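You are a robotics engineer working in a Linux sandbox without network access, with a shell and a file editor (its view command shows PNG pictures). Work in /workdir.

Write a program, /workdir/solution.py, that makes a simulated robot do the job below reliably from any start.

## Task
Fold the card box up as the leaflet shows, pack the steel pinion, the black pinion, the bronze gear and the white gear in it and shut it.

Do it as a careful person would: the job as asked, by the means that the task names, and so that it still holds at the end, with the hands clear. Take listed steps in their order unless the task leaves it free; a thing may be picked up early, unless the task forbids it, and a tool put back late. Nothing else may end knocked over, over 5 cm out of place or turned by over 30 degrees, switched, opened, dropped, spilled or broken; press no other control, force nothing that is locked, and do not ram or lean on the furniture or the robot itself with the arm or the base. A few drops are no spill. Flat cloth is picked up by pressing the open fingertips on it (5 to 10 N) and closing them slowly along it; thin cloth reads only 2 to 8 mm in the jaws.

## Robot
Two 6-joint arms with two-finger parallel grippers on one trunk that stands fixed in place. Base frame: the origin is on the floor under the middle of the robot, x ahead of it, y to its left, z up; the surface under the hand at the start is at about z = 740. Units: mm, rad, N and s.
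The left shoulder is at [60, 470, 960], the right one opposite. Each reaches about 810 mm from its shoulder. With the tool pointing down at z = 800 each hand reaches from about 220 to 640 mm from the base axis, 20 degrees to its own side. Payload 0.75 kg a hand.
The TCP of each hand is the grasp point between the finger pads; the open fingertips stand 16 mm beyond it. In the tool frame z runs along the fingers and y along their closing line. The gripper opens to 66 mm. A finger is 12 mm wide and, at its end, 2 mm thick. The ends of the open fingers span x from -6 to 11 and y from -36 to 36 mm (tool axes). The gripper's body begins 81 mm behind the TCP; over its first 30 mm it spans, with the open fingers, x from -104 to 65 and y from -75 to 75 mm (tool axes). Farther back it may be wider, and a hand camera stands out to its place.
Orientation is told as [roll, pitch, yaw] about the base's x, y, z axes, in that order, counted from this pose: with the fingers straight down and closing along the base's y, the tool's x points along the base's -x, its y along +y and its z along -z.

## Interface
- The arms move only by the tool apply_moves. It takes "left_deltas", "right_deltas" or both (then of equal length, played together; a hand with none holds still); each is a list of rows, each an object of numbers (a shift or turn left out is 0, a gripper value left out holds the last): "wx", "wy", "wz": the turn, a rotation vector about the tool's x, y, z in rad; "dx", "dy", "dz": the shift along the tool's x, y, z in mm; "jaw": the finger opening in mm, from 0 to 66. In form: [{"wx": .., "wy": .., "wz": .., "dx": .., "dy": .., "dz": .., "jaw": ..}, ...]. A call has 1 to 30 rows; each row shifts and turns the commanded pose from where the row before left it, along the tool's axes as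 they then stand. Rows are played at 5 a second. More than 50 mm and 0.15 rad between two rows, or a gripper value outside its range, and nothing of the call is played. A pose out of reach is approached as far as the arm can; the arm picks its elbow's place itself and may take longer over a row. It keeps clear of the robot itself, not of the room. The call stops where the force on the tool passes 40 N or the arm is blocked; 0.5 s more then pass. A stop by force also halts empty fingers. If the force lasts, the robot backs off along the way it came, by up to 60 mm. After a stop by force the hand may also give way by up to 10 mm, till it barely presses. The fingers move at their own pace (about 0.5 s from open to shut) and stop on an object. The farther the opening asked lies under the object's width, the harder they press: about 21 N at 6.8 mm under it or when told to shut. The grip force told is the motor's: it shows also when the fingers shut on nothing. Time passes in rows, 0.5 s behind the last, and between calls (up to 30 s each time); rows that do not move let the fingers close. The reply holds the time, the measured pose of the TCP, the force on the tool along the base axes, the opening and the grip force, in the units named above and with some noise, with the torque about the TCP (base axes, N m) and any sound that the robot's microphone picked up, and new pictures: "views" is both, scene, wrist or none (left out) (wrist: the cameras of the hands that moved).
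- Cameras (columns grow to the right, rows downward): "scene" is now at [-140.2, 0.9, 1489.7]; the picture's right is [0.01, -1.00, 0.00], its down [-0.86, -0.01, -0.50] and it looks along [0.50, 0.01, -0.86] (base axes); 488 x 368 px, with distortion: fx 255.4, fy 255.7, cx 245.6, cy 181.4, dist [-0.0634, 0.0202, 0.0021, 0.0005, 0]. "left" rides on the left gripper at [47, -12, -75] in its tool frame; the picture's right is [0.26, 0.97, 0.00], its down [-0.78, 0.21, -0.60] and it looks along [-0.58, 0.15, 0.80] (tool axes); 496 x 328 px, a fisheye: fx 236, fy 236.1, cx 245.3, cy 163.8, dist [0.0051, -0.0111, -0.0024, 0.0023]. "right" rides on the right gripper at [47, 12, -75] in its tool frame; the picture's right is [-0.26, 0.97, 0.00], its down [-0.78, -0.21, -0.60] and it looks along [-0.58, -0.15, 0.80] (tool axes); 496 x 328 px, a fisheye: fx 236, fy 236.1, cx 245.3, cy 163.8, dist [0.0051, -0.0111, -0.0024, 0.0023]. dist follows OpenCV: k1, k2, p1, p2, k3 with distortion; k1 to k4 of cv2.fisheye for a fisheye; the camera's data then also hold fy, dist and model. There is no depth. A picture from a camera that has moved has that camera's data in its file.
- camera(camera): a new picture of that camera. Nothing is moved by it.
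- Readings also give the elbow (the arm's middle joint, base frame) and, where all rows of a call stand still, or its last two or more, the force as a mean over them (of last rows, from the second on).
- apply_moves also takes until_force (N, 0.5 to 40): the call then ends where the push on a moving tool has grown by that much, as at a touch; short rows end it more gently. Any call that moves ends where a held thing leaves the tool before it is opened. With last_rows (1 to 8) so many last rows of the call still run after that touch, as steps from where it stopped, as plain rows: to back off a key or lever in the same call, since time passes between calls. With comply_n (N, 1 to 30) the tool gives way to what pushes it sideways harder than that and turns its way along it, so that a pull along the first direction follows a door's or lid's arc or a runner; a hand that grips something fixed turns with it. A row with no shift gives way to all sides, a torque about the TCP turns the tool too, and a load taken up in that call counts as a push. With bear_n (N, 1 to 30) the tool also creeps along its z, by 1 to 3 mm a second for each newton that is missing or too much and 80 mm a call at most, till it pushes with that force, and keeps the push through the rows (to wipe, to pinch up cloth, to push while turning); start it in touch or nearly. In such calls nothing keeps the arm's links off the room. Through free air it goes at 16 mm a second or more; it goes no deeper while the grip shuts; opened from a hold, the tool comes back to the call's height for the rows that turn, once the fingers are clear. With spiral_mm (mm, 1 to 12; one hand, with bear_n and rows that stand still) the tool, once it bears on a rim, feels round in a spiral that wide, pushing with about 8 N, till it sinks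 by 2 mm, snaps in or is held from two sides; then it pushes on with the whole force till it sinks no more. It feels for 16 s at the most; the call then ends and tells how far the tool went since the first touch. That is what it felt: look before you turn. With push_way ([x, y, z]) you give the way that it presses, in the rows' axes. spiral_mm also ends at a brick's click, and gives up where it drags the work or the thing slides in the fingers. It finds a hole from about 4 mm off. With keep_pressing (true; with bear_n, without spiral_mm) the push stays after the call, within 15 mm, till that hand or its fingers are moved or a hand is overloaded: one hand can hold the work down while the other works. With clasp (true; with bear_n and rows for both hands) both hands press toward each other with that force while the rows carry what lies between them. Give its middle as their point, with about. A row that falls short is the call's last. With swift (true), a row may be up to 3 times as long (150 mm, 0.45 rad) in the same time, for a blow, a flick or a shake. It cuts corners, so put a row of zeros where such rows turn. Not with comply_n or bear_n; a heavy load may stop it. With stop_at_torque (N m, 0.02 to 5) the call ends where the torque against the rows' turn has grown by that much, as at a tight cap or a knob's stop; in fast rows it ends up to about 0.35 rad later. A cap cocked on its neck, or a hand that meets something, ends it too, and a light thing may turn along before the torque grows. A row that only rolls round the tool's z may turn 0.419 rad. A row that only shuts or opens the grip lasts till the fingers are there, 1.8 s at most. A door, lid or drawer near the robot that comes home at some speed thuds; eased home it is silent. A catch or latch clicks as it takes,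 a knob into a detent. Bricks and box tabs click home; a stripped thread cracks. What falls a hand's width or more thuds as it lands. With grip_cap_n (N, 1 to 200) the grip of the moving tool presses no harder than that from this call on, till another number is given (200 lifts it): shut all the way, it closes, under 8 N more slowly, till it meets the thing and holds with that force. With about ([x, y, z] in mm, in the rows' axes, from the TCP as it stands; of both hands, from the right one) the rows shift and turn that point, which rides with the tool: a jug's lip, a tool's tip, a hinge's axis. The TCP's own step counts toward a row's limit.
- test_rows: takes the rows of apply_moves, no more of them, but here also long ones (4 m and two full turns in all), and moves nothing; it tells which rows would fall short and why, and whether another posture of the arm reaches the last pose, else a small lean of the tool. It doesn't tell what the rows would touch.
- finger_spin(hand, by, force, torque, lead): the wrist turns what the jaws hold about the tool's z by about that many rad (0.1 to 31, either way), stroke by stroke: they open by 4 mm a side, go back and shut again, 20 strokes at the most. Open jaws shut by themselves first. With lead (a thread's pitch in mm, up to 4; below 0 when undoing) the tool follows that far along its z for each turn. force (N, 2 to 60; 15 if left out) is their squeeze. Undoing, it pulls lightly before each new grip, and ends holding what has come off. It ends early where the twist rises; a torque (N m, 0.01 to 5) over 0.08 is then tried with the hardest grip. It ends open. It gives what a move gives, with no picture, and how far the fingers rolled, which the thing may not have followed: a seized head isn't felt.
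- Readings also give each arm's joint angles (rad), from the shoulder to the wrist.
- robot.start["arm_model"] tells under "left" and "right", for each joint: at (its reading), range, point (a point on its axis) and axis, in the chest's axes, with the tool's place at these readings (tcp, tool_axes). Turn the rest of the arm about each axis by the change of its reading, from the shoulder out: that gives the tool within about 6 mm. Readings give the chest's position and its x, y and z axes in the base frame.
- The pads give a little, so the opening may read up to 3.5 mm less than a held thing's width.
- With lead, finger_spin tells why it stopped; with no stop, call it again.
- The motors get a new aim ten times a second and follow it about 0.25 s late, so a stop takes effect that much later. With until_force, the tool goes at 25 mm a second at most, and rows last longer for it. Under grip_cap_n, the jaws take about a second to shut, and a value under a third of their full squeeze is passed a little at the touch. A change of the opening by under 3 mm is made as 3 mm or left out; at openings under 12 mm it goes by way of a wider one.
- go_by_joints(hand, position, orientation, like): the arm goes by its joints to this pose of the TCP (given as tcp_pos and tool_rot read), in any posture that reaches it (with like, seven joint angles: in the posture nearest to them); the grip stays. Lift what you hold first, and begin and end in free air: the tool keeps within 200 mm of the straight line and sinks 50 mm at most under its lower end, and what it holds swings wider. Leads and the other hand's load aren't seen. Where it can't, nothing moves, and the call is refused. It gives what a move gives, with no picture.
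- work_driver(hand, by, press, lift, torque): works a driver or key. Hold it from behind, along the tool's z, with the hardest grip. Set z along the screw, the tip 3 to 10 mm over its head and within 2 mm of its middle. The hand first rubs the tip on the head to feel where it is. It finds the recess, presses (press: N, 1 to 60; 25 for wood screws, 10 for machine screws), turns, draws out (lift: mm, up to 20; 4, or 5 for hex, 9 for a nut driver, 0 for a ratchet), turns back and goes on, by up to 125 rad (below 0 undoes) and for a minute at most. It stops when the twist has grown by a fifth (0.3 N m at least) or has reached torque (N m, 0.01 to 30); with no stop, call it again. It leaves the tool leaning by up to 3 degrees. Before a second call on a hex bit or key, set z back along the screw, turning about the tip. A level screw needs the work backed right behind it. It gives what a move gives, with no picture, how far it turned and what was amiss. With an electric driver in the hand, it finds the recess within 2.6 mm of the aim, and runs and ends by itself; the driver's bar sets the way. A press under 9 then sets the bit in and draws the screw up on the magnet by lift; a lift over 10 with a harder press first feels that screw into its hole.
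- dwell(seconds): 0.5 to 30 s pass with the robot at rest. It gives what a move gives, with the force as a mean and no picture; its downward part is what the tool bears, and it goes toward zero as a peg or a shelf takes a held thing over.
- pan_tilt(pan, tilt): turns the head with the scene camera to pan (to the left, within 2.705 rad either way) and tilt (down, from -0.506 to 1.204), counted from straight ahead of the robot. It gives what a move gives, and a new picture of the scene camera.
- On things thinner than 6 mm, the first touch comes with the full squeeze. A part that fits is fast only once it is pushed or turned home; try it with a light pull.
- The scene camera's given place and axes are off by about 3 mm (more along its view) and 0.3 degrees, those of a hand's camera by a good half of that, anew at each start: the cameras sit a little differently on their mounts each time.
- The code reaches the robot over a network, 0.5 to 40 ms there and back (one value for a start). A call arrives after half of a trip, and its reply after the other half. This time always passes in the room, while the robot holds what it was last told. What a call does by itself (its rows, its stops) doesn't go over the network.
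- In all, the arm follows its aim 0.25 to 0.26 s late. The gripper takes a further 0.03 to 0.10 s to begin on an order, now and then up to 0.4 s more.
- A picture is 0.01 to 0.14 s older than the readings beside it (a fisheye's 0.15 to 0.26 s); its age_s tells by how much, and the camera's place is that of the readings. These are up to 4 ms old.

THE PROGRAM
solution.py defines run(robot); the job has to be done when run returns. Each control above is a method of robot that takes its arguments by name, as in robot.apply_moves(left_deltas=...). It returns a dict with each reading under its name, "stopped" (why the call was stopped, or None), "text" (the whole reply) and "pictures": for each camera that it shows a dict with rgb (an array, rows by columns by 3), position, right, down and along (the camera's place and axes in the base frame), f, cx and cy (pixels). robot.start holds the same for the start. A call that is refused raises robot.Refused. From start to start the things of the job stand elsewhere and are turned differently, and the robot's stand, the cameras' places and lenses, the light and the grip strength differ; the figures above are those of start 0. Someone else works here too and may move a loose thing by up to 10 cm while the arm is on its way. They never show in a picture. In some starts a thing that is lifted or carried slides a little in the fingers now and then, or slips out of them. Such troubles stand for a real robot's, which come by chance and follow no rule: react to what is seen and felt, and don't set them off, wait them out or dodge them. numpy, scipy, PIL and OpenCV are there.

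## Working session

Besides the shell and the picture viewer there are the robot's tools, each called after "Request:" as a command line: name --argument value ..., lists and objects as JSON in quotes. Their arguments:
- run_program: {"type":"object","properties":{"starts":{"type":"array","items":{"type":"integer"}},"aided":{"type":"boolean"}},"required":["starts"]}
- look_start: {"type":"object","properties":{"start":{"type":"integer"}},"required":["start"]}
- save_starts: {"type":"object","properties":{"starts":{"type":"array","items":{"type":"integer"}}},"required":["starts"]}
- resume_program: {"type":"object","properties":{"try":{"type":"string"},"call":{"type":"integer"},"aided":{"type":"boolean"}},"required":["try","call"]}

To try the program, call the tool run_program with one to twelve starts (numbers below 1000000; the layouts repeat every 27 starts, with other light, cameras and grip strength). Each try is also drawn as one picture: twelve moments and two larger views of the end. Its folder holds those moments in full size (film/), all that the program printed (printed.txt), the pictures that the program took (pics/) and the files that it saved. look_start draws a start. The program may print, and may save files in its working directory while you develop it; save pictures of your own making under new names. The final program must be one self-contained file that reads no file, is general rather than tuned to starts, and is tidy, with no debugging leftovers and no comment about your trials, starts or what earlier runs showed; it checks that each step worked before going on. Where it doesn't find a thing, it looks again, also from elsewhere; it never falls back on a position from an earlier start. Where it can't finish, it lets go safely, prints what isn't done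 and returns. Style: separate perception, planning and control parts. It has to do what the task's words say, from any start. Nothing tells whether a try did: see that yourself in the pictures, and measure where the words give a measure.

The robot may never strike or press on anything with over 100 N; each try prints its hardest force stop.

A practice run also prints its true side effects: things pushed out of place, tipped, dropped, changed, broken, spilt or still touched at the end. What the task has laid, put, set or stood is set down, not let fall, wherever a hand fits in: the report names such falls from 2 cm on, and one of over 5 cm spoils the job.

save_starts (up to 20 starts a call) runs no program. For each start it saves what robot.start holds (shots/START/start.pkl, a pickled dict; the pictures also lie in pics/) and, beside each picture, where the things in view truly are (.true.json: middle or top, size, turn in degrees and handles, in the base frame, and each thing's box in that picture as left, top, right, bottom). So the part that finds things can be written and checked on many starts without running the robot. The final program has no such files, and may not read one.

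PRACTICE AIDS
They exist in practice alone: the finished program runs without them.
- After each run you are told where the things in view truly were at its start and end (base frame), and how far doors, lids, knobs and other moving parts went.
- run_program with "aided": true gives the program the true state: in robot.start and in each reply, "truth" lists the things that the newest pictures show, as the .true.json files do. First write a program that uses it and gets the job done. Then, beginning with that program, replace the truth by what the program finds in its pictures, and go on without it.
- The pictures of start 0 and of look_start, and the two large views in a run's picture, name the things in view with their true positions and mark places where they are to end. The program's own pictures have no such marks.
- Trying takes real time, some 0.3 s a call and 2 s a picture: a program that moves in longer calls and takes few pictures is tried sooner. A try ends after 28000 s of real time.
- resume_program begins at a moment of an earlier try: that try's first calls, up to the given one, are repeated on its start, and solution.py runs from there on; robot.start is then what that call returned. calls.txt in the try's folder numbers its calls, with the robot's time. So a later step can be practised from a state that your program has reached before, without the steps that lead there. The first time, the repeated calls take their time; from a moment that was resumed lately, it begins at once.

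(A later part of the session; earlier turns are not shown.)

View /workdir/tmp/a.png

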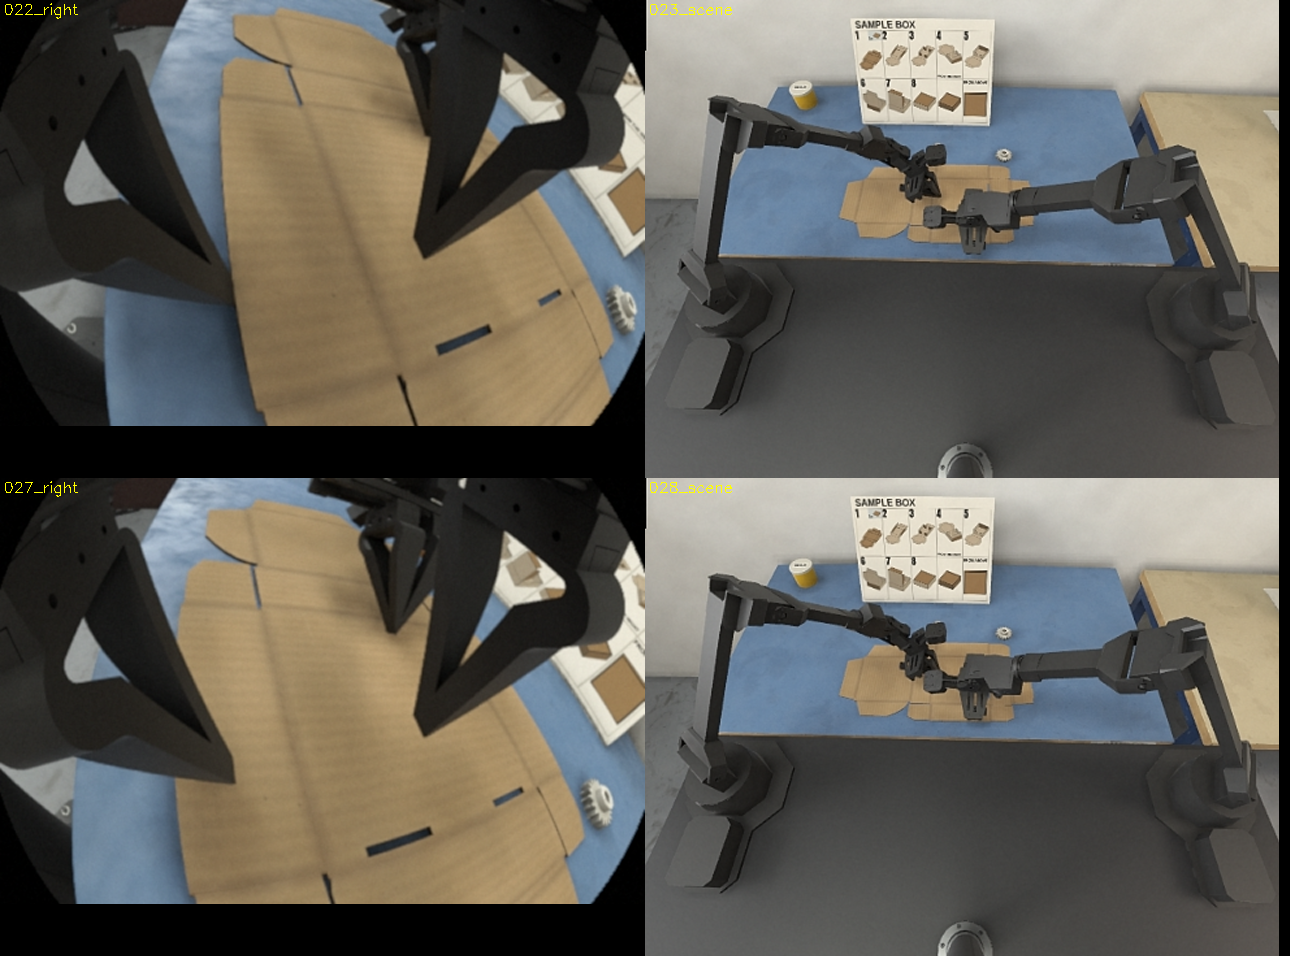

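```bash
cd /workdir && ls -la . src dev tmp runs && cat build.py
```

```text
.:
total 76
drwxr-xr-x  9 agent agent  4096 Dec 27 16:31 .
drwxr-xr-x 22 root  root   4096 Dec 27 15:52 ..
-rwxr-xr-x  1 agent agent   584 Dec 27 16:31 build.py
drwxr-xr-x  2 agent agent  4096 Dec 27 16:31 dev
-rw-r--r--  1 agent agent   778 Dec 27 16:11 mont.py
drwxr-xr-x  2 agent agent  4096 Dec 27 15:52 pics
drwxr-xr-x 12 agent agent  4096 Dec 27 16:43 runs
drwxr-xr-x 29 agent agent  4096 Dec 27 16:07 shots
-rw-r--r--  1 agent agent 21499 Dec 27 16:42 solution.py
drwxr-xr-x  2 agent agent  4096 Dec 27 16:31 src
drwxr-xr-x  3 agent agent  4096 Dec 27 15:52 start0
drwxr-xr-x  2 agent agent  4096 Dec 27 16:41 tmp
-rw-r--r--  1 agent agent   271 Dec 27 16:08 tools_up.py

dev:
total 24
drwxr-xr-x 2 agent agent 4096 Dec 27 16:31 .
drwxr-xr-x 9 agent agent 4096 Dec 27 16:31 ..
-rw-r--r-- 1 agent agent 3949 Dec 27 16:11 base0.py
-rw-r--r-- 1 agent agent 3713 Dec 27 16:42 dbg.py
-rw-r--r-- 1 agent agent 1396 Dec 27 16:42 e1.py
-rw-r--r-- 1 agent agent 1333 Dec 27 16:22 kin.py

runs:
total 48
drwxr-xr-x 12 agent agent 4096 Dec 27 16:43 .
drwxr-xr-x  9 agent agent 4096 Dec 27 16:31 ..
drwxr-xr-x  4 agent agent 4096 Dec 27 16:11 003_start0
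drwxr-xr-x  4 agent agent 4096 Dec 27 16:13 004_start0
drwxr-xr-x  4 agent agent 4096 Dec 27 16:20 005_start0
drwxr-xr-x  4 agent agent 4096 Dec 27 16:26 006_start0
drwxr-xr-x  4 agent agent 4096 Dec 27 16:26 006_start1
drwxr-xr-x  4 agent agent 4096 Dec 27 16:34 007_start0
drwxr-xr-x  4 agent agent 4096 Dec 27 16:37 008_start0
drwxr-xr-x  4 agent agent 4096 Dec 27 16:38 009_start0
drwxr-xr-x  4 agent agent 4096 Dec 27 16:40 010_start0
drwxr-xr-x  4 agent agent 4096 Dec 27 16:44 011_start0

src:
total 28
drwxr-xr-x 2 agent agent 4096 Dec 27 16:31 .
drwxr-xr-x 9 agent agent 4096 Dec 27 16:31 ..
-rw-r--r-- 1 agent agent 9135 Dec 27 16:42 a_geometry.py
-rw-r--r-- 1 agent agent 7241 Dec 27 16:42 c_control.py

tmp:
total 8204
drwxr-xr-x 2 agent agent    4096 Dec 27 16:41 .
drwxr-xr-x 9 agent agent    4096 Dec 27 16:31 ..
-rw-r--r-- 1 agent agent 1358709 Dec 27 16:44 a.png
-rw-r--r-- 1 agent agent 2179842 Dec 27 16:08 all0.png
-rw-r--r-- 1 agent agent 1555640 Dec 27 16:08 all1.png
-rw-r--r-- 1 agent agent 1817969 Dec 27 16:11 b.png
-rw-r--r-- 1 agent agent   72651 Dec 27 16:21 fit1.pkl
-rw-r--r-- 1 agent agent    4284 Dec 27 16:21 fit1.py
-rw-r--r-- 1 agent agent    1865 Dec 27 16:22 fit2.py
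-rw-r--r-- 1 agent agent    1232 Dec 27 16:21 fk.py
-rw-r--r-- 1 agent agent    1588 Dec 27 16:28 fr.py
-rw-r--r-- 1 agent agent     863 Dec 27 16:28 fr2.py
-rw-r--r-- 1 agent agent     797 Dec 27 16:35 fr3.py
-rw-r--r-- 1 agent agent    1385 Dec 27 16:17 geo.py
-rw-r--r-- 1 agent agent     391 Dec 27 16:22 half.json
-rw-r--r-- 1 agent agent    1693 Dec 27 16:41 hand.py
-rw-r--r-- 1 agent agent     776 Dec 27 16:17 poses.npy
-rw-r--r-- 1 agent agent 1352489 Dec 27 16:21 rect.png
#!/usr/bin/env python3
# build.py [exp.py [state.pkl]] : concatenates src (+ dev helpers and an experiment) into solution.py
import sys,glob,base64,pickle
s=''.join(open(f).read() for f in sorted(glob.glob('/workdir/src/*.py')))
if len(sys.argv)>1:
    s+='\n\n'+open('/workdir/dev/dbg.py').read()
    if len(sys.argv)>2:
        b=open(sys.argv[2],'rb').read(); s+='\nSTATE=%r\n'%base64.b64encode(b); print('resume at call',pickle.loads(b)['n'])
    else: s+='\nSTATE=None\n'
    s+=open(sys.argv[1]).read()
compile(s,'solution.py','exec'); open('/workdir/solution.py','w').write(s)
```

```bash
cd /workdir && cat src/a_geometry.py src/c_control.py dev/dbg.py dev/e1.py
```

```text
"""Fold a die-cut mailer box, pack four gears in it and shut it.

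Parts: geometry (arm, camera and box models), perception, control, plan.
Units are mm and rad; crease angles and tool leans are given in degrees.
"""
import cv2
import numpy as np
from scipy.ndimage import map_coordinates
from scipy.optimize import least_squares
from scipy.spatial.transform import Rotation

# ----------------------------------------------------------------------------
# Geometry
# ----------------------------------------------------------------------------
HANDS = ("left", "right")
TABLE = 740.0
CARD = 2.9
TIP, TIP_X = 16.0, 4.5
EX, EY, EZ = np.eye(3)
TOOL_DOWN = np.diag([-1.0, 1.0, -1.0])
FLANGE = np.array([[0.0, 0, 1], [0, 1, 0], [-1, 0, 0]])


def vec(*values):
    return np.array(values, float)


def unit(v):
    v = np.asarray(v, float)
    return v / np.linalg.norm(v, axis=-1, keepdims=True)


def turn(rotvec):
    return cv2.Rodrigues(np.asarray(rotvec, float))[0]


def rotvec_of(matrix):
    return Rotation.from_matrix(matrix).as_rotvec()


def frame(rotation=np.eye(3), position=(0, 0, 0)):
    pose = np.eye(4)
    pose[:3, :3], pose[:3, 3] = rotation, position
    return pose


def apply(pose, points):
    return np.asarray(points, float) @ pose[:3, :3].T + pose[:3, 3]


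def table_frame(x, y, yaw):
    return frame(turn(EZ * yaw), (x, y, TABLE))


def blend(a, b, share):
    swing = rotvec_of(a[:3, :3].T @ b[:3, :3])
    return frame(a[:3, :3] @ turn(swing * share), a[:3, 3] + share * (b[:3, 3] - a[:3, 3]))


def distance(a, b):
    """Shift and turn between two poses."""
    return (np.linalg.norm(a[:3, 3] - b[:3, 3]),
            np.linalg.norm(rotvec_of(a[:3, :3].T @ b[:3, :3])))


def side_of(hand):
    return 1.0 if hand == "left" else -1.0


def shoulder(hand):
    return vec(60, 470 * side_of(hand), 960)


def forward(hand, q):
    """Tool pose for the six joint angles."""
    sign = -side_of(hand)
    r = turn(EZ * sign * q[0]) @ turn(EY * q[1])
    p = shoulder(hand) + r @ vec(59.5, 0, 300)
    r = r @ turn(EY * (q[2] - np.pi / 2))
    p = p + 300 * r[:, 0]
    r = r @ turn(EX * sign * q[3]) @ turn(EY * q[4]) @ turn(EX * sign * q[5])
    return frame(r @ FLANGE, p + 200 * r[:, 0])


def jacobian(hand, q, point):
    """How a point of the tool (tool axes) moves with each joint, in mm per rad."""
    here = apply(forward(hand, q), point)
    return np.array([apply(forward(hand, q + 1e-4 * e), point) - here for e in np.eye(6)]) / 1e-4


def inverse(hand, pose):
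    """Joint angles (elbow up) for a tool pose; the arm is stretched if it is too far."""
    sign = -side_of(hand)
    wrist = pose[:3, 3] - 200 * pose[:3, 2] - shoulder(hand)
    azimuth, out = np.arctan2(wrist[1], wrist[0]), np.hypot(wrist[0], wrist[1])
    upper, span = np.hypot(59.5, 300), np.linalg.norm(wrist)
    bend = np.arccos(min(1.0, (upper ** 2 + span ** 2 - 300 ** 2) / (2 * upper * span)))
    rise = np.arctan2(wrist[2], out) + bend
    fore = np.arctan2(wrist[2] - upper * np.sin(rise), out - upper * np.cos(rise))
    q1 = np.arctan2(300, 59.5) - rise
    m = (turn(EZ * azimuth) @ turn(-EY * fore)).T @ pose[:3, :3] @ FLANGE.T
    return vec(sign * azimuth, q1, np.pi / 2 - fore - q1, sign * np.arctan2(m[1, 0], -m[2, 0]),
               np.arccos(np.clip(m[0, 0], -1, 1)), sign * np.arctan2(m[0, 1], m[0, 2]))


def read_pose(reply, hand):
    rotation = Rotation.from_euler("xyz", reply[hand + "_tool_rot"]).as_matrix()
    return frame(rotation @ TOOL_DOWN, reply[hand + "_tcp_pos"])


def attitude(heading, lean_x=0.0, lean_y=0.0):
    """Tool axes: fingers down, the hand camera looking toward `heading` (0 is +x), then
    leant so that the fingers point toward +x by lean_x and toward +y by lean_y (degrees)."""
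    lean = np.radians(vec(lean_y, -lean_x, 0))
    return turn(lean) @ turn(EZ * np.radians(heading)) @ TOOL_DOWN


def tip_pose(point, rotation, across=0.0):
    """Tool pose that puts the middle between the fingertips, or a place `across` it along
    the closing line, at a point."""
    return frame(rotation, np.asarray(point, float) - rotation @ vec(TIP_X, across, TIP))


class Camera:
    """A picture with its lens model and its pose in the base frame."""

    def __init__(self, data):
        u, _, vt = np.linalg.svd(np.array([data["right"], data["down"], data["along"]], float).T)
        self.pose = frame(u @ vt, data["position"])
        self.focal = vec(data["f"], data.get("fy", data["f"]))
        self.centre = vec(data["cx"], data["cy"])
        self.dist = np.asarray(data.get("dist", np.zeros(5)), float)
        self.fisheye = data.get("model") == "fisheye"
        self.rgb = data["rgb"]

    def _distort(self, ab):
        k, r2 = self.dist, (ab ** 2).sum(-1, keepdims=True)
        a, b = ab[..., :1], ab[..., 1:]
        skew = np.concatenate([2 * k[2] * a * b + k[3] * (r2 + 2 * a * a),
                               k[2] * (r2 + 2 * b * b) + 2 * k[3] * a * b], -1)
        return ab * (1 + r2 * (k[0] + r2 * (k[1] + r2 * k[4]))) + skew

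    def _stretch(self, angle):
        k, a2 = self.dist, angle ** 2
        return 1 + a2 * (k[0] + a2 * (k[1] + a2 * (k[2] + a2 * k[3])))

    def project(self, points, pose=None):
        pose = self.pose if pose is None else pose
        local = (np.asarray(points, float) - pose[:3, 3]) @ pose[:3, :3]
        if self.fisheye:
            out = np.maximum(np.linalg.norm(local[..., :2], axis=-1, keepdims=True), 1e-9)
            angle = np.arctan2(out, local[..., 2:])
            flat = local[..., :2] / out * angle * self._stretch(np.minimum(angle, 1.5))
        else:
            flat = self._distort(np.clip(local[..., :2] / np.maximum(local[..., 2:], 1), -2, 2))
        return flat * self.focal + self.centre

    def rays(self, pixels):
        flat = (np.asarray(pixels, float) - self.centre) / self.focal
        if self.fisheye:
            out = np.maximum(np.linalg.norm(flat, axis=-1, keepdims=True), 1e-9)
            angle = out
            for _ in range(6):
                angle = out / self._stretch(angle)
            local = np.concatenate([flat / out * np.sin(angle), np.cos(angle)], -1)
        else:
            ab = flat
            for _ in range(8):
                ab = ab + flat - self._distort(ab)
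            local = unit(np.concatenate([ab, np.ones_like(ab[..., :1])], -1))
        return local @ self.pose[:3, :3].T

    def on_level(self, pixels, z):
        rays, eye = self.rays(pixels), self.pose[:3, 3]
        return eye + rays * (z - eye[2]) / np.minimum(rays[..., 2:], -1e-3)


def mirrored(half):
    return half + [(-x, y) for x, y in reversed(half)]


def blank_panels():
    """name: (parent, point on the crease, crease axis, outline) in the flat blank.

    The box frame lies on the table under the middle of the floor panel, with y toward the lid.
    """
    panels = {
        "floor": (None, None, None, mirrored([(81.5, 81.5), (81.5, -81.5)])),
        "front": ("floor", (0, -81.5), -EX, mirrored([(82.5, -81.5), (82.5, -134.7)])),
        "rim": ("front", (0, -134.7), -EX, mirrored([(78.7, -134.7), (78.7, -141.4)])),
        "inner": ("rim", (0, -141.4), -EX, mirrored(
            [(78.5, -141.4), (76.3, -193), (61, -193), (60, -196), (29, -196), (28, -193)])),
        "back": ("floor", (0, 81.5), EX, mirrored([(81.5, 134.6), (81.5, 81.5)])),
        "lid": ("back", (0, 134.6), EX, mirrored([(77, 287.4), (77, 134.6)])),
        "flap": ("lid", (0, 287.4), EX, mirrored([(60.5, 330), (72, 287.4)])),
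    }
    wing = [(77, 277.5), (121.3, 262), (121.3, 189), (117, 179), (112, 169), (106, 159),
            (100, 151.5), (93, 145.5), (86, 141), (77, 138.5)]
    ear = [(84.5, 78.2), (84.5, 137), (122.5, 137), (133, 118), (133, 78.2)]
    for name, s in (("far", 1), ("near", -1)):
        side = [(81.5 * s, 78.2), (135 * s, 78.2), (135 * s, -78.2), (81.5 * s, -78.2)]
        panels[name + " side"] = ("floor", (81.5 * s, 0), -s * EY, side)
        panels[name + " wing"] = ("lid", (77 * s, 0), -s * EY, [(s * x, y) for x, y in wing])
        for end, e in (("back", 1), ("front", -1)):
            panels[f"{name} {end} ear"] = (name + " side", (0, 78.2 * e), e * EX,
                                           [(s * x, e * y) for x, y in ear])
    return panels


PANELS = blank_panels()


class Box:
    """Where the box lies and how far each crease is folded."""

    def __init__(self, place, angles=None):
        self.place = np.array(place, float)
        self.angles = {name: 0.0 for name in PANELS if name != "floor"}
        self.angles.update(angles or {})

    @property
    def pose(self):
        return table_frame(*self.place)

    def folded(self, angles):
        return Box(self.place, {**self.angles, **angles})

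    def panel_frames(self):
        """For each panel, the map from the flat blank to the box frame."""
        frames = {"floor": np.eye(4)}
        for name, (parent, point, axis, _) in PANELS.items():
            if parent:
                pivot, r = vec(*point, CARD / 2), turn(axis * np.radians(self.angles[name]))
                frames[name] = frames[parent] @ frame(r, pivot - r @ pivot)
        return frames


# ----------------------------------------------------------------------------
# Control
# ----------------------------------------------------------------------------
# How far a joint's aim must lead it while the joint moves up or down (rad).
LEAD_UP = vec(3.0, 11.5, 11.0, 4.0, 4.5, 4.0) / 1000
LEAD_DOWN = -vec(3.5, 27.5, 8.0, 4.0, 7.0, 4.0) / 1000
STIFFNESS = vec(160, 300, 400, 85, 100, 80)  # N m per rad
OPEN = 66.0


class Failure(Exception):
    """A step could not be done."""


class Step:
    """A point of a path: true tool pose, finger opening and the force to press with."""

    def __init__(self, pose=None, jaw=None, push=None):
        self.pose, self.jaw, self.push = pose, jaw, push


class Arm:
    """One arm: its readings, its calibration and the pose that it is commanded to."""

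    def __init__(self, hand, reply):
        self.hand = hand
        self.zero = np.zeros(6)
        self.mount = np.eye(4)
        self.read(reply)
        self.aim = read_pose(reply, hand)
        self.goal = self.q.copy()
        self.lead = np.zeros(6)
        self.jaw = OPEN
        self.push = np.zeros(3)

    def read(self, reply):
        self.q = inverse(self.hand, read_pose(reply, self.hand))
        self.opening = reply[self.hand + "_opening"]
        self.force = np.array(reply[self.hand + "_ft_force"])

    @property
    def pose(self):
        return forward(self.hand, self.q + self.zero)

    @property
    def target(self):
        return forward(self.hand, self.goal + self.zero)

    def joints_for(self, pose):
        q = inverse(self.hand, pose) - self.zero
        if q[2] < 0.27 or q[1] > 1.2 or not 0.1 < q[4] < 2.17 or max(abs(q[3]), abs(q[5])) > 3.0:
            raise Failure(f"the {self.hand} arm cannot reach {np.round(pose[:3, 3])}")
        return q

    def aim_for(self, q, push):
        """The command that brings the joints to q against their friction and presses there."""
        step = q - self.goal
        full = np.where(step > 0, LEAD_UP, LEAD_DOWN)
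        self.lead += (full - self.lead) * np.minimum(1, np.abs(step) / 0.003)
        self.goal, self.push = q, push
        return forward(self.hand, q + self.lead + self.strain())

    def strain(self):
        if not self.push.any():
            return np.zeros(6)
        return jacobian(self.hand, self.goal, EZ * TIP) @ self.push / 1000 / STIFFNESS

    def row_to(self, aim, jaw):
        step = np.linalg.inv(self.aim) @ aim
        self.aim, self.jaw = aim, jaw
        values = [*step[:3, 3], *rotvec_of(step[:3, :3]), jaw]
        return dict(zip(("dx", "dy", "dz", "wx", "wy", "wz", "jaw"), map(float, values)))

    def resync(self):
        """Take the command to be where the joints' readings and their friction put it."""
        self.goal = self.q.copy()
        self.aim = forward(self.hand, self.q + self.lead + self.strain())

    def halt(self):
        """After a stop the robot commands the pose that it reads."""
        self.lead, self.push = np.zeros(6), np.zeros(3)
        self.resync()


class Rig:
    """Moves both arms along paths of true tool poses and takes pictures."""

    def __init__(self, robot):
        self.robot = robot
        self.reply = robot.start
        self.arms = {hand: Arm(hand, robot.start) for hand in HANDS}

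    def take(self, reply):
        self.reply = reply
        for arm in self.arms.values():
            arm.read(reply)

    def play(self, paths, speed=150.0, rest=0, **options):
        """Run {hand: [pose or Step, ...]} together; True if nothing stopped them."""
        tracks = {hand: self._track(hand, path, speed) for hand, path in paths.items()}
        count = max(map(len, tracks.values())) + rest
        for track in tracks.values():
            track += track[-1:] * (count - len(track))
        rows = {hand: [] for hand in paths}
        for k in range(count):
            moves = {}
            for hand, track in tracks.items():
                arm, (q, jaw, push) = self.arms[hand], track[k]
                moves[hand] = (arm.aim, arm.aim_for(q, push), jaw)
            parts = int(np.max([np.divide(distance(a, b), (48, 0.145))
                                for a, b, _ in moves.values()])) + 1
            for hand, (a, b, jaw) in moves.items():
                rows[hand] += [self.arms[hand].row_to(blend(a, b, (i + 1) / parts), jaw)
                               for i in range(parts)]
            if max(map(len, rows.values())) > 26 or k == count - 1:
                if not self._send(rows, options):
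                    return False
                rows = {hand: [] for hand in paths}
        return True

    def _track(self, hand, path, speed):
        """Rows of (joints, jaw, push) along straight lines between the path's steps."""
        arm = self.arms[hand]
        track, last = [], Step(arm.target, arm.jaw, arm.push)
        for step in path:
            step = step if isinstance(step, Step) else Step(step)
            step = Step(last.pose if step.pose is None else step.pose,
                        last.jaw if step.jaw is None else step.jaw,
                        last.push if step.push is None else np.asarray(step.push, float))
            shift, swing = distance(last.pose, step.pose)
            size = max(shift, swing * 280, 2 * np.linalg.norm(step.push - last.push))
            count = max(1, int(np.ceil(size * 5 / speed - 0.01)))
            for share in np.arange(1, count + 1) / count:
                track.append((arm.joints_for(blend(last.pose, step.pose, share)),
                              last.jaw + share * (step.jaw - last.jaw),
                              last.push + share * (step.push - last.push)))
            last = step
        return track

    def _send(self, rows, options):
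        self.take(self.robot.apply_moves(**{h + "_deltas": r for h, r in rows.items()}, **options))
        for hand in rows:
            if self.reply["stopped"]:
                self.arms[hand].halt()
            elif f"{hand} hand out of reach" in self.reply["text"]:
                self.arms[hand].resync()
        return not self.reply["stopped"] and "out of reach" not in self.reply["text"]

    def go(self, paths, speed=200.0, within=None):
        """Move through free air, then correct until the tools are within so many mm."""
        clear = self.play(paths, speed, rest=1 if within else 0)
        goals = {hand: self.arms[hand].target for hand in paths}
        for attempt in range(4 if within and clear else 0):
            off = {}
            for hand, goal in goals.items():
                arm = self.arms[hand]
                if np.linalg.norm(apply(arm.pose, EZ * TIP) - apply(goal, EZ * TIP)) > within:
                    arm.resync()
                    off[hand] = [goal]
            if not off:
                break
            self.play(off, speed, rest=1)
        return clear

    def picture(self, name):
        camera = Camera(self.robot.camera(camera=name)["pictures"][name])
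        camera.name = name
        if name in self.arms:
            arm = self.arms[name]
            camera.q = arm.q.copy()
            camera.in_tool = np.linalg.inv(forward(name, arm.q)) @ camera.pose
            camera.pose = arm.pose @ arm.mount @ camera.in_tool
        return camera


# ---- dev helpers
import pickle, json, os, time
np.set_printoptions(precision=1, suppress=True, linewidth=200)
TRUE_NAMES={'front':'front wall','rim':'wall top','inner':'inner wall','back':'back wall','lid':'lid','flap':'lid flap','far side':'right side','near side':'left side','far wing':'right lid wing','near wing':'left lid wing','far back ear':'right back ear','near back ear':'left back ear','far front ear':'right front ear','near front ear':'left front ear'}
SHORT={'front':'Fr','rim':'Rim','inner':'In','back':'Bk','lid':'Lid','flap':'Fl','far side':'fS','near side':'nS','far wing':'fW','near wing':'nW','far back ear':'fB','near back ear':'nB','far front ear':'fF','near front ear':'nF'}
class Spy:
    """counts calls and keeps the truth"""
    def __init__(s, robot, n=0):
        s.r=robot; s.n=n; s.start=robot.start; s.Refused=robot.Refused; s.truth={}; s.fresh=set(); s.note(robot.start)
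    def note(s, r):
        if 'truth' in r:
            s.fresh=set()
            for t in r['truth']: s.truth[t['name']]=t; s.fresh.add(t['name'])
    def __getattr__(s, name):
        f=getattr(s.r,name)
        def g(**k):
            r=f(**k); s.n+=1; s.note(r)
            if name!='camera':
                extra=[l for l in r['text'].split('\n') if not l.startswith(('t:','left_','right_','chest','head','left joints','right joints','truth'))]
                extra=[l for l in extra if not l.startswith('stops so far')]
                if extra: print('   [call %d]'%s.n, ' | '.join(extra)[:300])
            return r
        return g
    def angles(s):
        return {k:s.truth['card box '+v]['now'] for k,v in TRUE_NAMES.items() if 'card box '+v in s.truth}
    def place(s):
        t=s.truth['card box']; c=np.array(t['centre'][:2]); yaw=np.radians(t['yaw'])
        A=[(0,0)];B=[c]
        for n,p in (('front wall',(0,-81.5)),('back wall',(0,81.5)),('left side',(-81.5,0)),('right side',(81.5,0))):
            if 'card box '+n in s.fresh: A.append(p); B.append(s.truth['card box '+n]['pivot'][:2])
        if len(A)>2:
            A=np.array(A,float);B=np.array(B,float);a,b=A-A.mean(0),B-B.mean(0); yaw=np.arctan2((a[:,0]*b[:,1]-a[:,1]*b[:,0]).sum(),(a*b).sum())
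            c=B.mean(0)-turn(EZ*yaw)[:2,:2]@A.mean(0)
        return vec(*c,yaw)
    def line(s):
        if 'card box' not in s.truth: return ''
        t=s.truth['card box']; p=s.place()
        return 'box(%.0f,%.0f,%.0f|%.1f t%s) '%(p[0],p[1],t['centre'][2],np.degrees(p[2]),t.get('tilt'))+' '.join('%s%s=%.0f'%('' if 'card box '+TRUE_NAMES[k] in s.fresh else '~',SHORT[k],v) for k,v in s.angles().items() if abs(v)>=1)
def save_state(rig, name, **more):
    pickle.dump(dict(n=rig.robot.n, arms={h:dict(a.__dict__) for h,a in rig.arms.items()}, truth=rig.robot.truth, **more), open('state_%s.pkl'%name,'wb'))
    print('== state',name,'at call',rig.robot.n)
def load_state(robot):
    import base64
    st=pickle.loads(base64.b64decode(STATE))
    spy=Spy(robot,st['n']); spy.truth={**st['truth'],**spy.truth}; rig=Rig(spy)
    for h,a in rig.arms.items(): a.__dict__.update(st['arms'][h])
    return rig,st
def tell(rig, label, box=None, hands=HANDS, across=0):
    o=''
    for h in hands:
        a=rig.arms[h]; inv=np.linalg.inv(box.pose) if box is not None else np.eye(4)
        t=apply(inv@a.pose,(TIP_X,across,TIP)); g=apply(inv@a.target,(TIP_X,across,TIP))
        o+=' %s tip%s err%s F%s j%.0f'%(h[0].upper(),t,t-g,a.force.round(),a.opening)
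    print('#%d'%rig.robot.n,label,o,rig.robot.line())

def cal0(rig):
    rig.arms['right'].zero=vec(2.76,-0.28,0.45,-7.08,-2.3,-8.82)/100; rig.arms['left'].zero=vec(-0.03,1.44,-2.6,-3.41,4.43,2.43)/100
def tbox(rig): return Box(rig.robot.place(), rig.robot.angles())
def run(robot):
    rig=Rig(Spy(robot)); cal0(rig); box=tbox(rig); B=box.pose
    L,R=rig.arms['left'],rig.arms['right']
    hold=attitude(-90,0,-35)
    rig.go({'left':[Step(B@tip_pose((10,60,60),hold),0),B@tip_pose((10,60,20),hold)],'right':[B@tip_pose((-60,-150,100),attitude(90))]},within=1.5)
    rig.picture('scene')
    rig.play({'left':[B@tip_pose((10,60,5),hold),Step(push=(0,0,-6))]},50,rest=1); tell(rig,'press',box,['left'])
    rig.play({'left':[B@tip_pose((40,60,5),hold)]},50,rest=1); tell(rig,'drag',box,['left'])
    rig.play({'left':[Step(push=(0,0,-10))]},50,rest=1); tell(rig,'press',box,['left'])
    box=tbox(rig); B=box.pose
    a=attitude(90,20,0); c=33*np.sign((a[:,1]@-EX))
    rig.go({'right':[B@tip_pose((-145,-40,60),a,c),B@tip_pose((-145,-40,15),a,c)]},within=1.5); tell(rig,'above',box,['right'],c)
    save_state(rig,'above')
    rig.play({'right':[B@tip_pose((-145,-40,1),a,c),Step(push=(0,0,-3))]},50,rest=1); tell(rig,'down',box,['right'],c)
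    for x,z,f in ((-140,1,3),(-135,1,3),(-131,1,3),(-128,1,3),(-128,1,0),(-128,4,0),(-128,8,0),(-125,14,0),(-120,20,0),(-110,25,0)):
        rig.play({'right':[Step(B@tip_pose((x,-40,z),a,c),push=(0,0,-f))]},50,rest=1); tell(rig,'push',box,['right'],c)
        if z==8: rig.picture('right'); rig.picture('scene')
    rig.picture('right'); rig.picture('scene'); tell(rig,'pic',box,['right'],c)
    save_state(rig,'end')
```

View /workdir/start0/pics/000_scene.png

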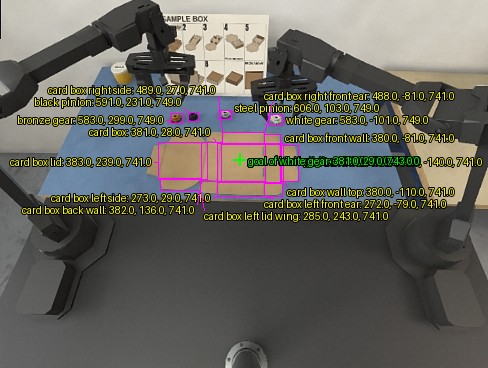

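```bash
cd /workdir && cat runs/011_start0/printed.txt; ls runs/011_start0 runs/011_start0/*/; python3 -c "
import json
d=json.load(open('shots/0/pics/000_scene.true.json')) if False else None
"; ls shots/0 shots/0/pics; nproc; free -g; python3 -c "import mujoco" 
```

```text
#4 press  L tip[11.7 58.9  5.3] err[ 1.7 -1.1  0.3] F[-6.  5. 12.] j0 box(382,27,741|-0.5 t0) 
#5 drag  L tip[36.8 56.   4.9] err[-3.2 -4.  -0.1] F[-12.   7.  10.] j0 box(406,23,741|-0.7 t0) 
#6 press  L tip[37.  55.9  4.7] err[-3.  -4.1 -0.3] F[-8.  3. 14.] j0 box(406,23,741|-0.7 t0) 
#10 above  R tip[-144.5  -39.4   15.2] err[0.5 0.6 0.2] F[-1. -2. -5.] j66 box(406,23,741|-1.1 t0) 
== state above at call 10
#11 down  R tip[-143.7  -37.9    3.9] err[1.3 2.1 2.9] F[-3. -6. 10.] j66 box(406,23,741|-1.1 t0) 
#12 push  R tip[-143.6  -37.9    3.8] err[-3.6  2.1  2.8] F[ -9. -15.   9.] j66 box(407,23,741|-1.1 t0) 
#13 push  R tip[-141.2  -37.3    3.7] err[-6.2  2.7  2.7] F[-10. -13.  10.] j66 box(407,23,741|-1.1 t0) 
#14 push  R tip[-139.   -37.     3.5] err[-8.   3.   2.5] F[-12. -12.  10.] j66 box(407,23,741|-1.1 t0) 
#15 push  R tip[-136.   -37.1    3.6] err[-8.   2.9  2.6] F[-12. -12.  10.] j66 box(407,23,741|-1.1 t0) 
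#16 push  R tip[-133.3  -37.     3.8] err[-5.3  3.   2.8] F[-10. -14.   5.] j66 box(408,23,741|-0.7 t0) 
#17 push  R tip[-131.   -38.3    4.4] err[-3.   1.7  0.4] F[-4. -2. -7.] j66 box(410,24,741|0.0 t0) 
#18 push  R tip[-130.4  -39.1    6.5] err[-2.4  0.9 -1.5] F[-2.  2. -7.] j66 box(410,24,741|0.4 t0) nS=2
#21 push  R tip[-124.1  -40.5   13.4] err[ 0.9 -0.5 -0.6] F[-1. -2. -6.] j66 box(410,24,741|0.4 t0) nS=1
#22 push  R tip[-118.   -40.1   21.8] err[ 2.  -0.1  1.8] F[ 3.  8. -7.] j66 box(410,24,741|0.4 t0) nS=1
#23 push  R tip[-109.1  -39.9   27.5] err[0.9 0.1 2.5] F[-3. -5. -3.] j66 box(410,24,741|0.4 t0) nS=1
#25 pic  R tip[-109.1  -39.9   27.5] err[0.9 0.1 2.5] F[-3. -5. -3.] j66 box(410,24,741|0.4 t0) nS=1
== state end at call 25
runs/011_start0:
calls.txt
film
film.png
pics
printed.txt
solution.py
state_above.pkl
state_end.pkl

runs/011_start0/film/:
00_0s.png
01_5s.png
02_5s.png
03_10s.png
04_15s.png
05_15s.png
06_21s.png
07_21s.png
08_21s.png
09_24s.png
10_24s.png
11_24s.png

runs/011_start0/pics/:
000_left.json
000_left.png
000_right.json
000_right.png
000_scene.json
000_scene.png
003_scene.json
003_scene.png
022_right.json
022_right.png
023_scene.json
023_scene.png
027_right.json
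027_right.png
028_scene.json
028_scene.png
shots/0:
pics
start.pkl

shots/0/pics:
000_left.json
000_left.png
000_left.true.json
000_right.json
000_right.png
000_right.true.json
000_scene.json
000_scene.png
000_scene.true.json
2
               total        used        free      shared  buff/cache   available
Mem:               3           0           3           0           0           3
Swap:              0           0           0
```

```bash
cd /workdir && python3 -c "import mujoco; print(mujoco.__version__)"; pip list 2>/dev/null | head -60; python3 -c "
import json
d=json.load(open('shots/0/pics/000_scene.true.json'))
for t in (d if isinstance(d,list) else d.get('things',d)): print(t)
"
```

```text
3.10.0
{'name': 'card box', 'centre': [381.0, 28.0, 741.0], 'size': [163.0, 163.0, 3.0], 'yaw': 0.0, 'tilt': 0, 'foot_top_z': [740.0, 743.0], 'box': [217, 143, 265, 182]}
{'name': 'steel pinion', 'centre': [606.0, 103.0, 749.0], 'size': [44.0, 44.0, 19.0], 'yaw': -39.0, 'tilt': 0, 'foot_top_z': [740.0, 759.0], 'box': [219, 110, 231, 119]}
{'name': 'card box inside', 'top': [381.0, 29.0, 743.0], 'size': [136.0, 126.0], 'yaw': 0.0}
{'name': 'black pinion', 'centre': [591.0, 231.0, 749.0], 'size': [39.0, 39.0, 19.0], 'yaw': 88.0, 'tilt': 0, 'foot_top_z': [740.0, 759.0], 'box': [188, 112, 198, 121]}
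{'name': 'bronze gear', 'centre': [583.0, 299.0, 749.0], 'size': [47.0, 47.0, 19.0], 'yaw': -73.0, 'tilt': 0, 'foot_top_z': [740.0, 759.0], 'box': [170, 113, 182, 123]}
{'name': 'white gear', 'centre': [583.0, -101.0, 749.0], 'size': [49.0, 49.0, 19.0], 'yaw': 9.0, 'tilt': 0, 'foot_top_z': [740.0, 759.0], 'box': [269, 114, 282, 125]}
{'name': 'card box front wall', 'centre': [380.0, -81.0, 741.0], 'moves': 'turns', 'axis': [-1.0, 0.01, 0.0], 'pivot': [381.0, -54.0, 741.0], 'now': -0.0, 'shut_open': [90.0, 0.0], 'box': [265, 143, 281, 183]}
{'name': 'card box wall top', 'centre': [380.0, -110.0, 741.0], 'moves': 'turns', 'axis': [-1.0, 0.01, 0.0], 'pivot': [380.0, -107.0, 741.0], 'now': -0.0, 'shut_open': [90.0, 0.0], 'box': [280, 145, 283, 181]}
{'name': 'card box inner wall', 'centre': [380.0, -140.0, 741.0], 'handles': [[380.0, -158.0, 741.0]], 'moves': 'turns', 'axis': [-1.0, 0.01, 0.0], 'pivot': [380.0, -114.0, 741.0], 'now': -0.0, 'shut_open': [90.0, 0.0], 'box': [281, 145, 298, 181]}
{'name': 'card box left front ear', 'centre': [272.0, -79.0, 741.0], 'handles': [[283.0, -102.0, 741.0]], 'moves': 'turns', 'axis': [-1.0, 0.01, 0.0], 'pivot': [272.0, -50.0, 741.0], 'now': -0.0, 'shut_open': [90.0, 0.0], 'box': [264, 182, 282, 196]}
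{'name': 'card box left side', 'centre': [273.0, 29.0, 741.0], 'moves': 'turns', 'axis': [0.01, 1.0, 0.0], 'pivot': [300.0, 28.0, 741.0], 'now': -0.0, 'shut_open': [90.0, 0.0], 'box': [217, 181, 264, 196]}
{'name': 'card box right front ear', 'centre': [488.0, -81.0, 741.0], 'handles': [[484.0, -103.0, 741.0]], 'moves': 'turns', 'axis': [-1.0, 0.01, 0.0], 'pivot': [489.0, -51.0, 741.0], 'now': -0.0, 'shut_open': [90.0, 0.0], 'box': [264, 134, 280, 144]}
{'name': 'card box lid', 'centre': [383.0, 239.0, 741.0], 'moves': 'turns', 'axis': [1.0, -0.01, 0.0], 'pivot': [382.0, 162.0, 741.0], 'now': 0.0, 'shut_open': [90.0, 0.0], 'box': [158, 142, 207, 179]}
{'name': 'card box back wall', 'centre': [382.0, 136.0, 741.0], 'moves': 'turns', 'axis': [1.0, -0.01, 0.0], 'pivot': [382.0, 109.0, 741.0], 'now': -0.0, 'shut_open': [90.0, 0.0], 'box': [201, 142, 221, 181]}
{'name': 'card box right side', 'centre': [489.0, 27.0, 741.0], 'moves': 'turns', 'axis': [-0.01, -1.0, 0.0], 'pivot': [463.0, 27.0, 741.0], 'now': -0.0, 'shut_open': [90.0, 0.0], 'box': [222, 132, 264, 144]}
{'name': 'card box left lid wing', 'centre': [285.0, 243.0, 741.0], 'handles': [[269.0, 256.0, 741.0]], 'moves': 'turns', 'axis': [0.01, 1.0, 0.0], 'pivot': [306.0, 240.0, 741.0], 'now': 0.0, 'shut_open': [90.0, 0.0], 'box': [160, 178, 200, 190]}
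```

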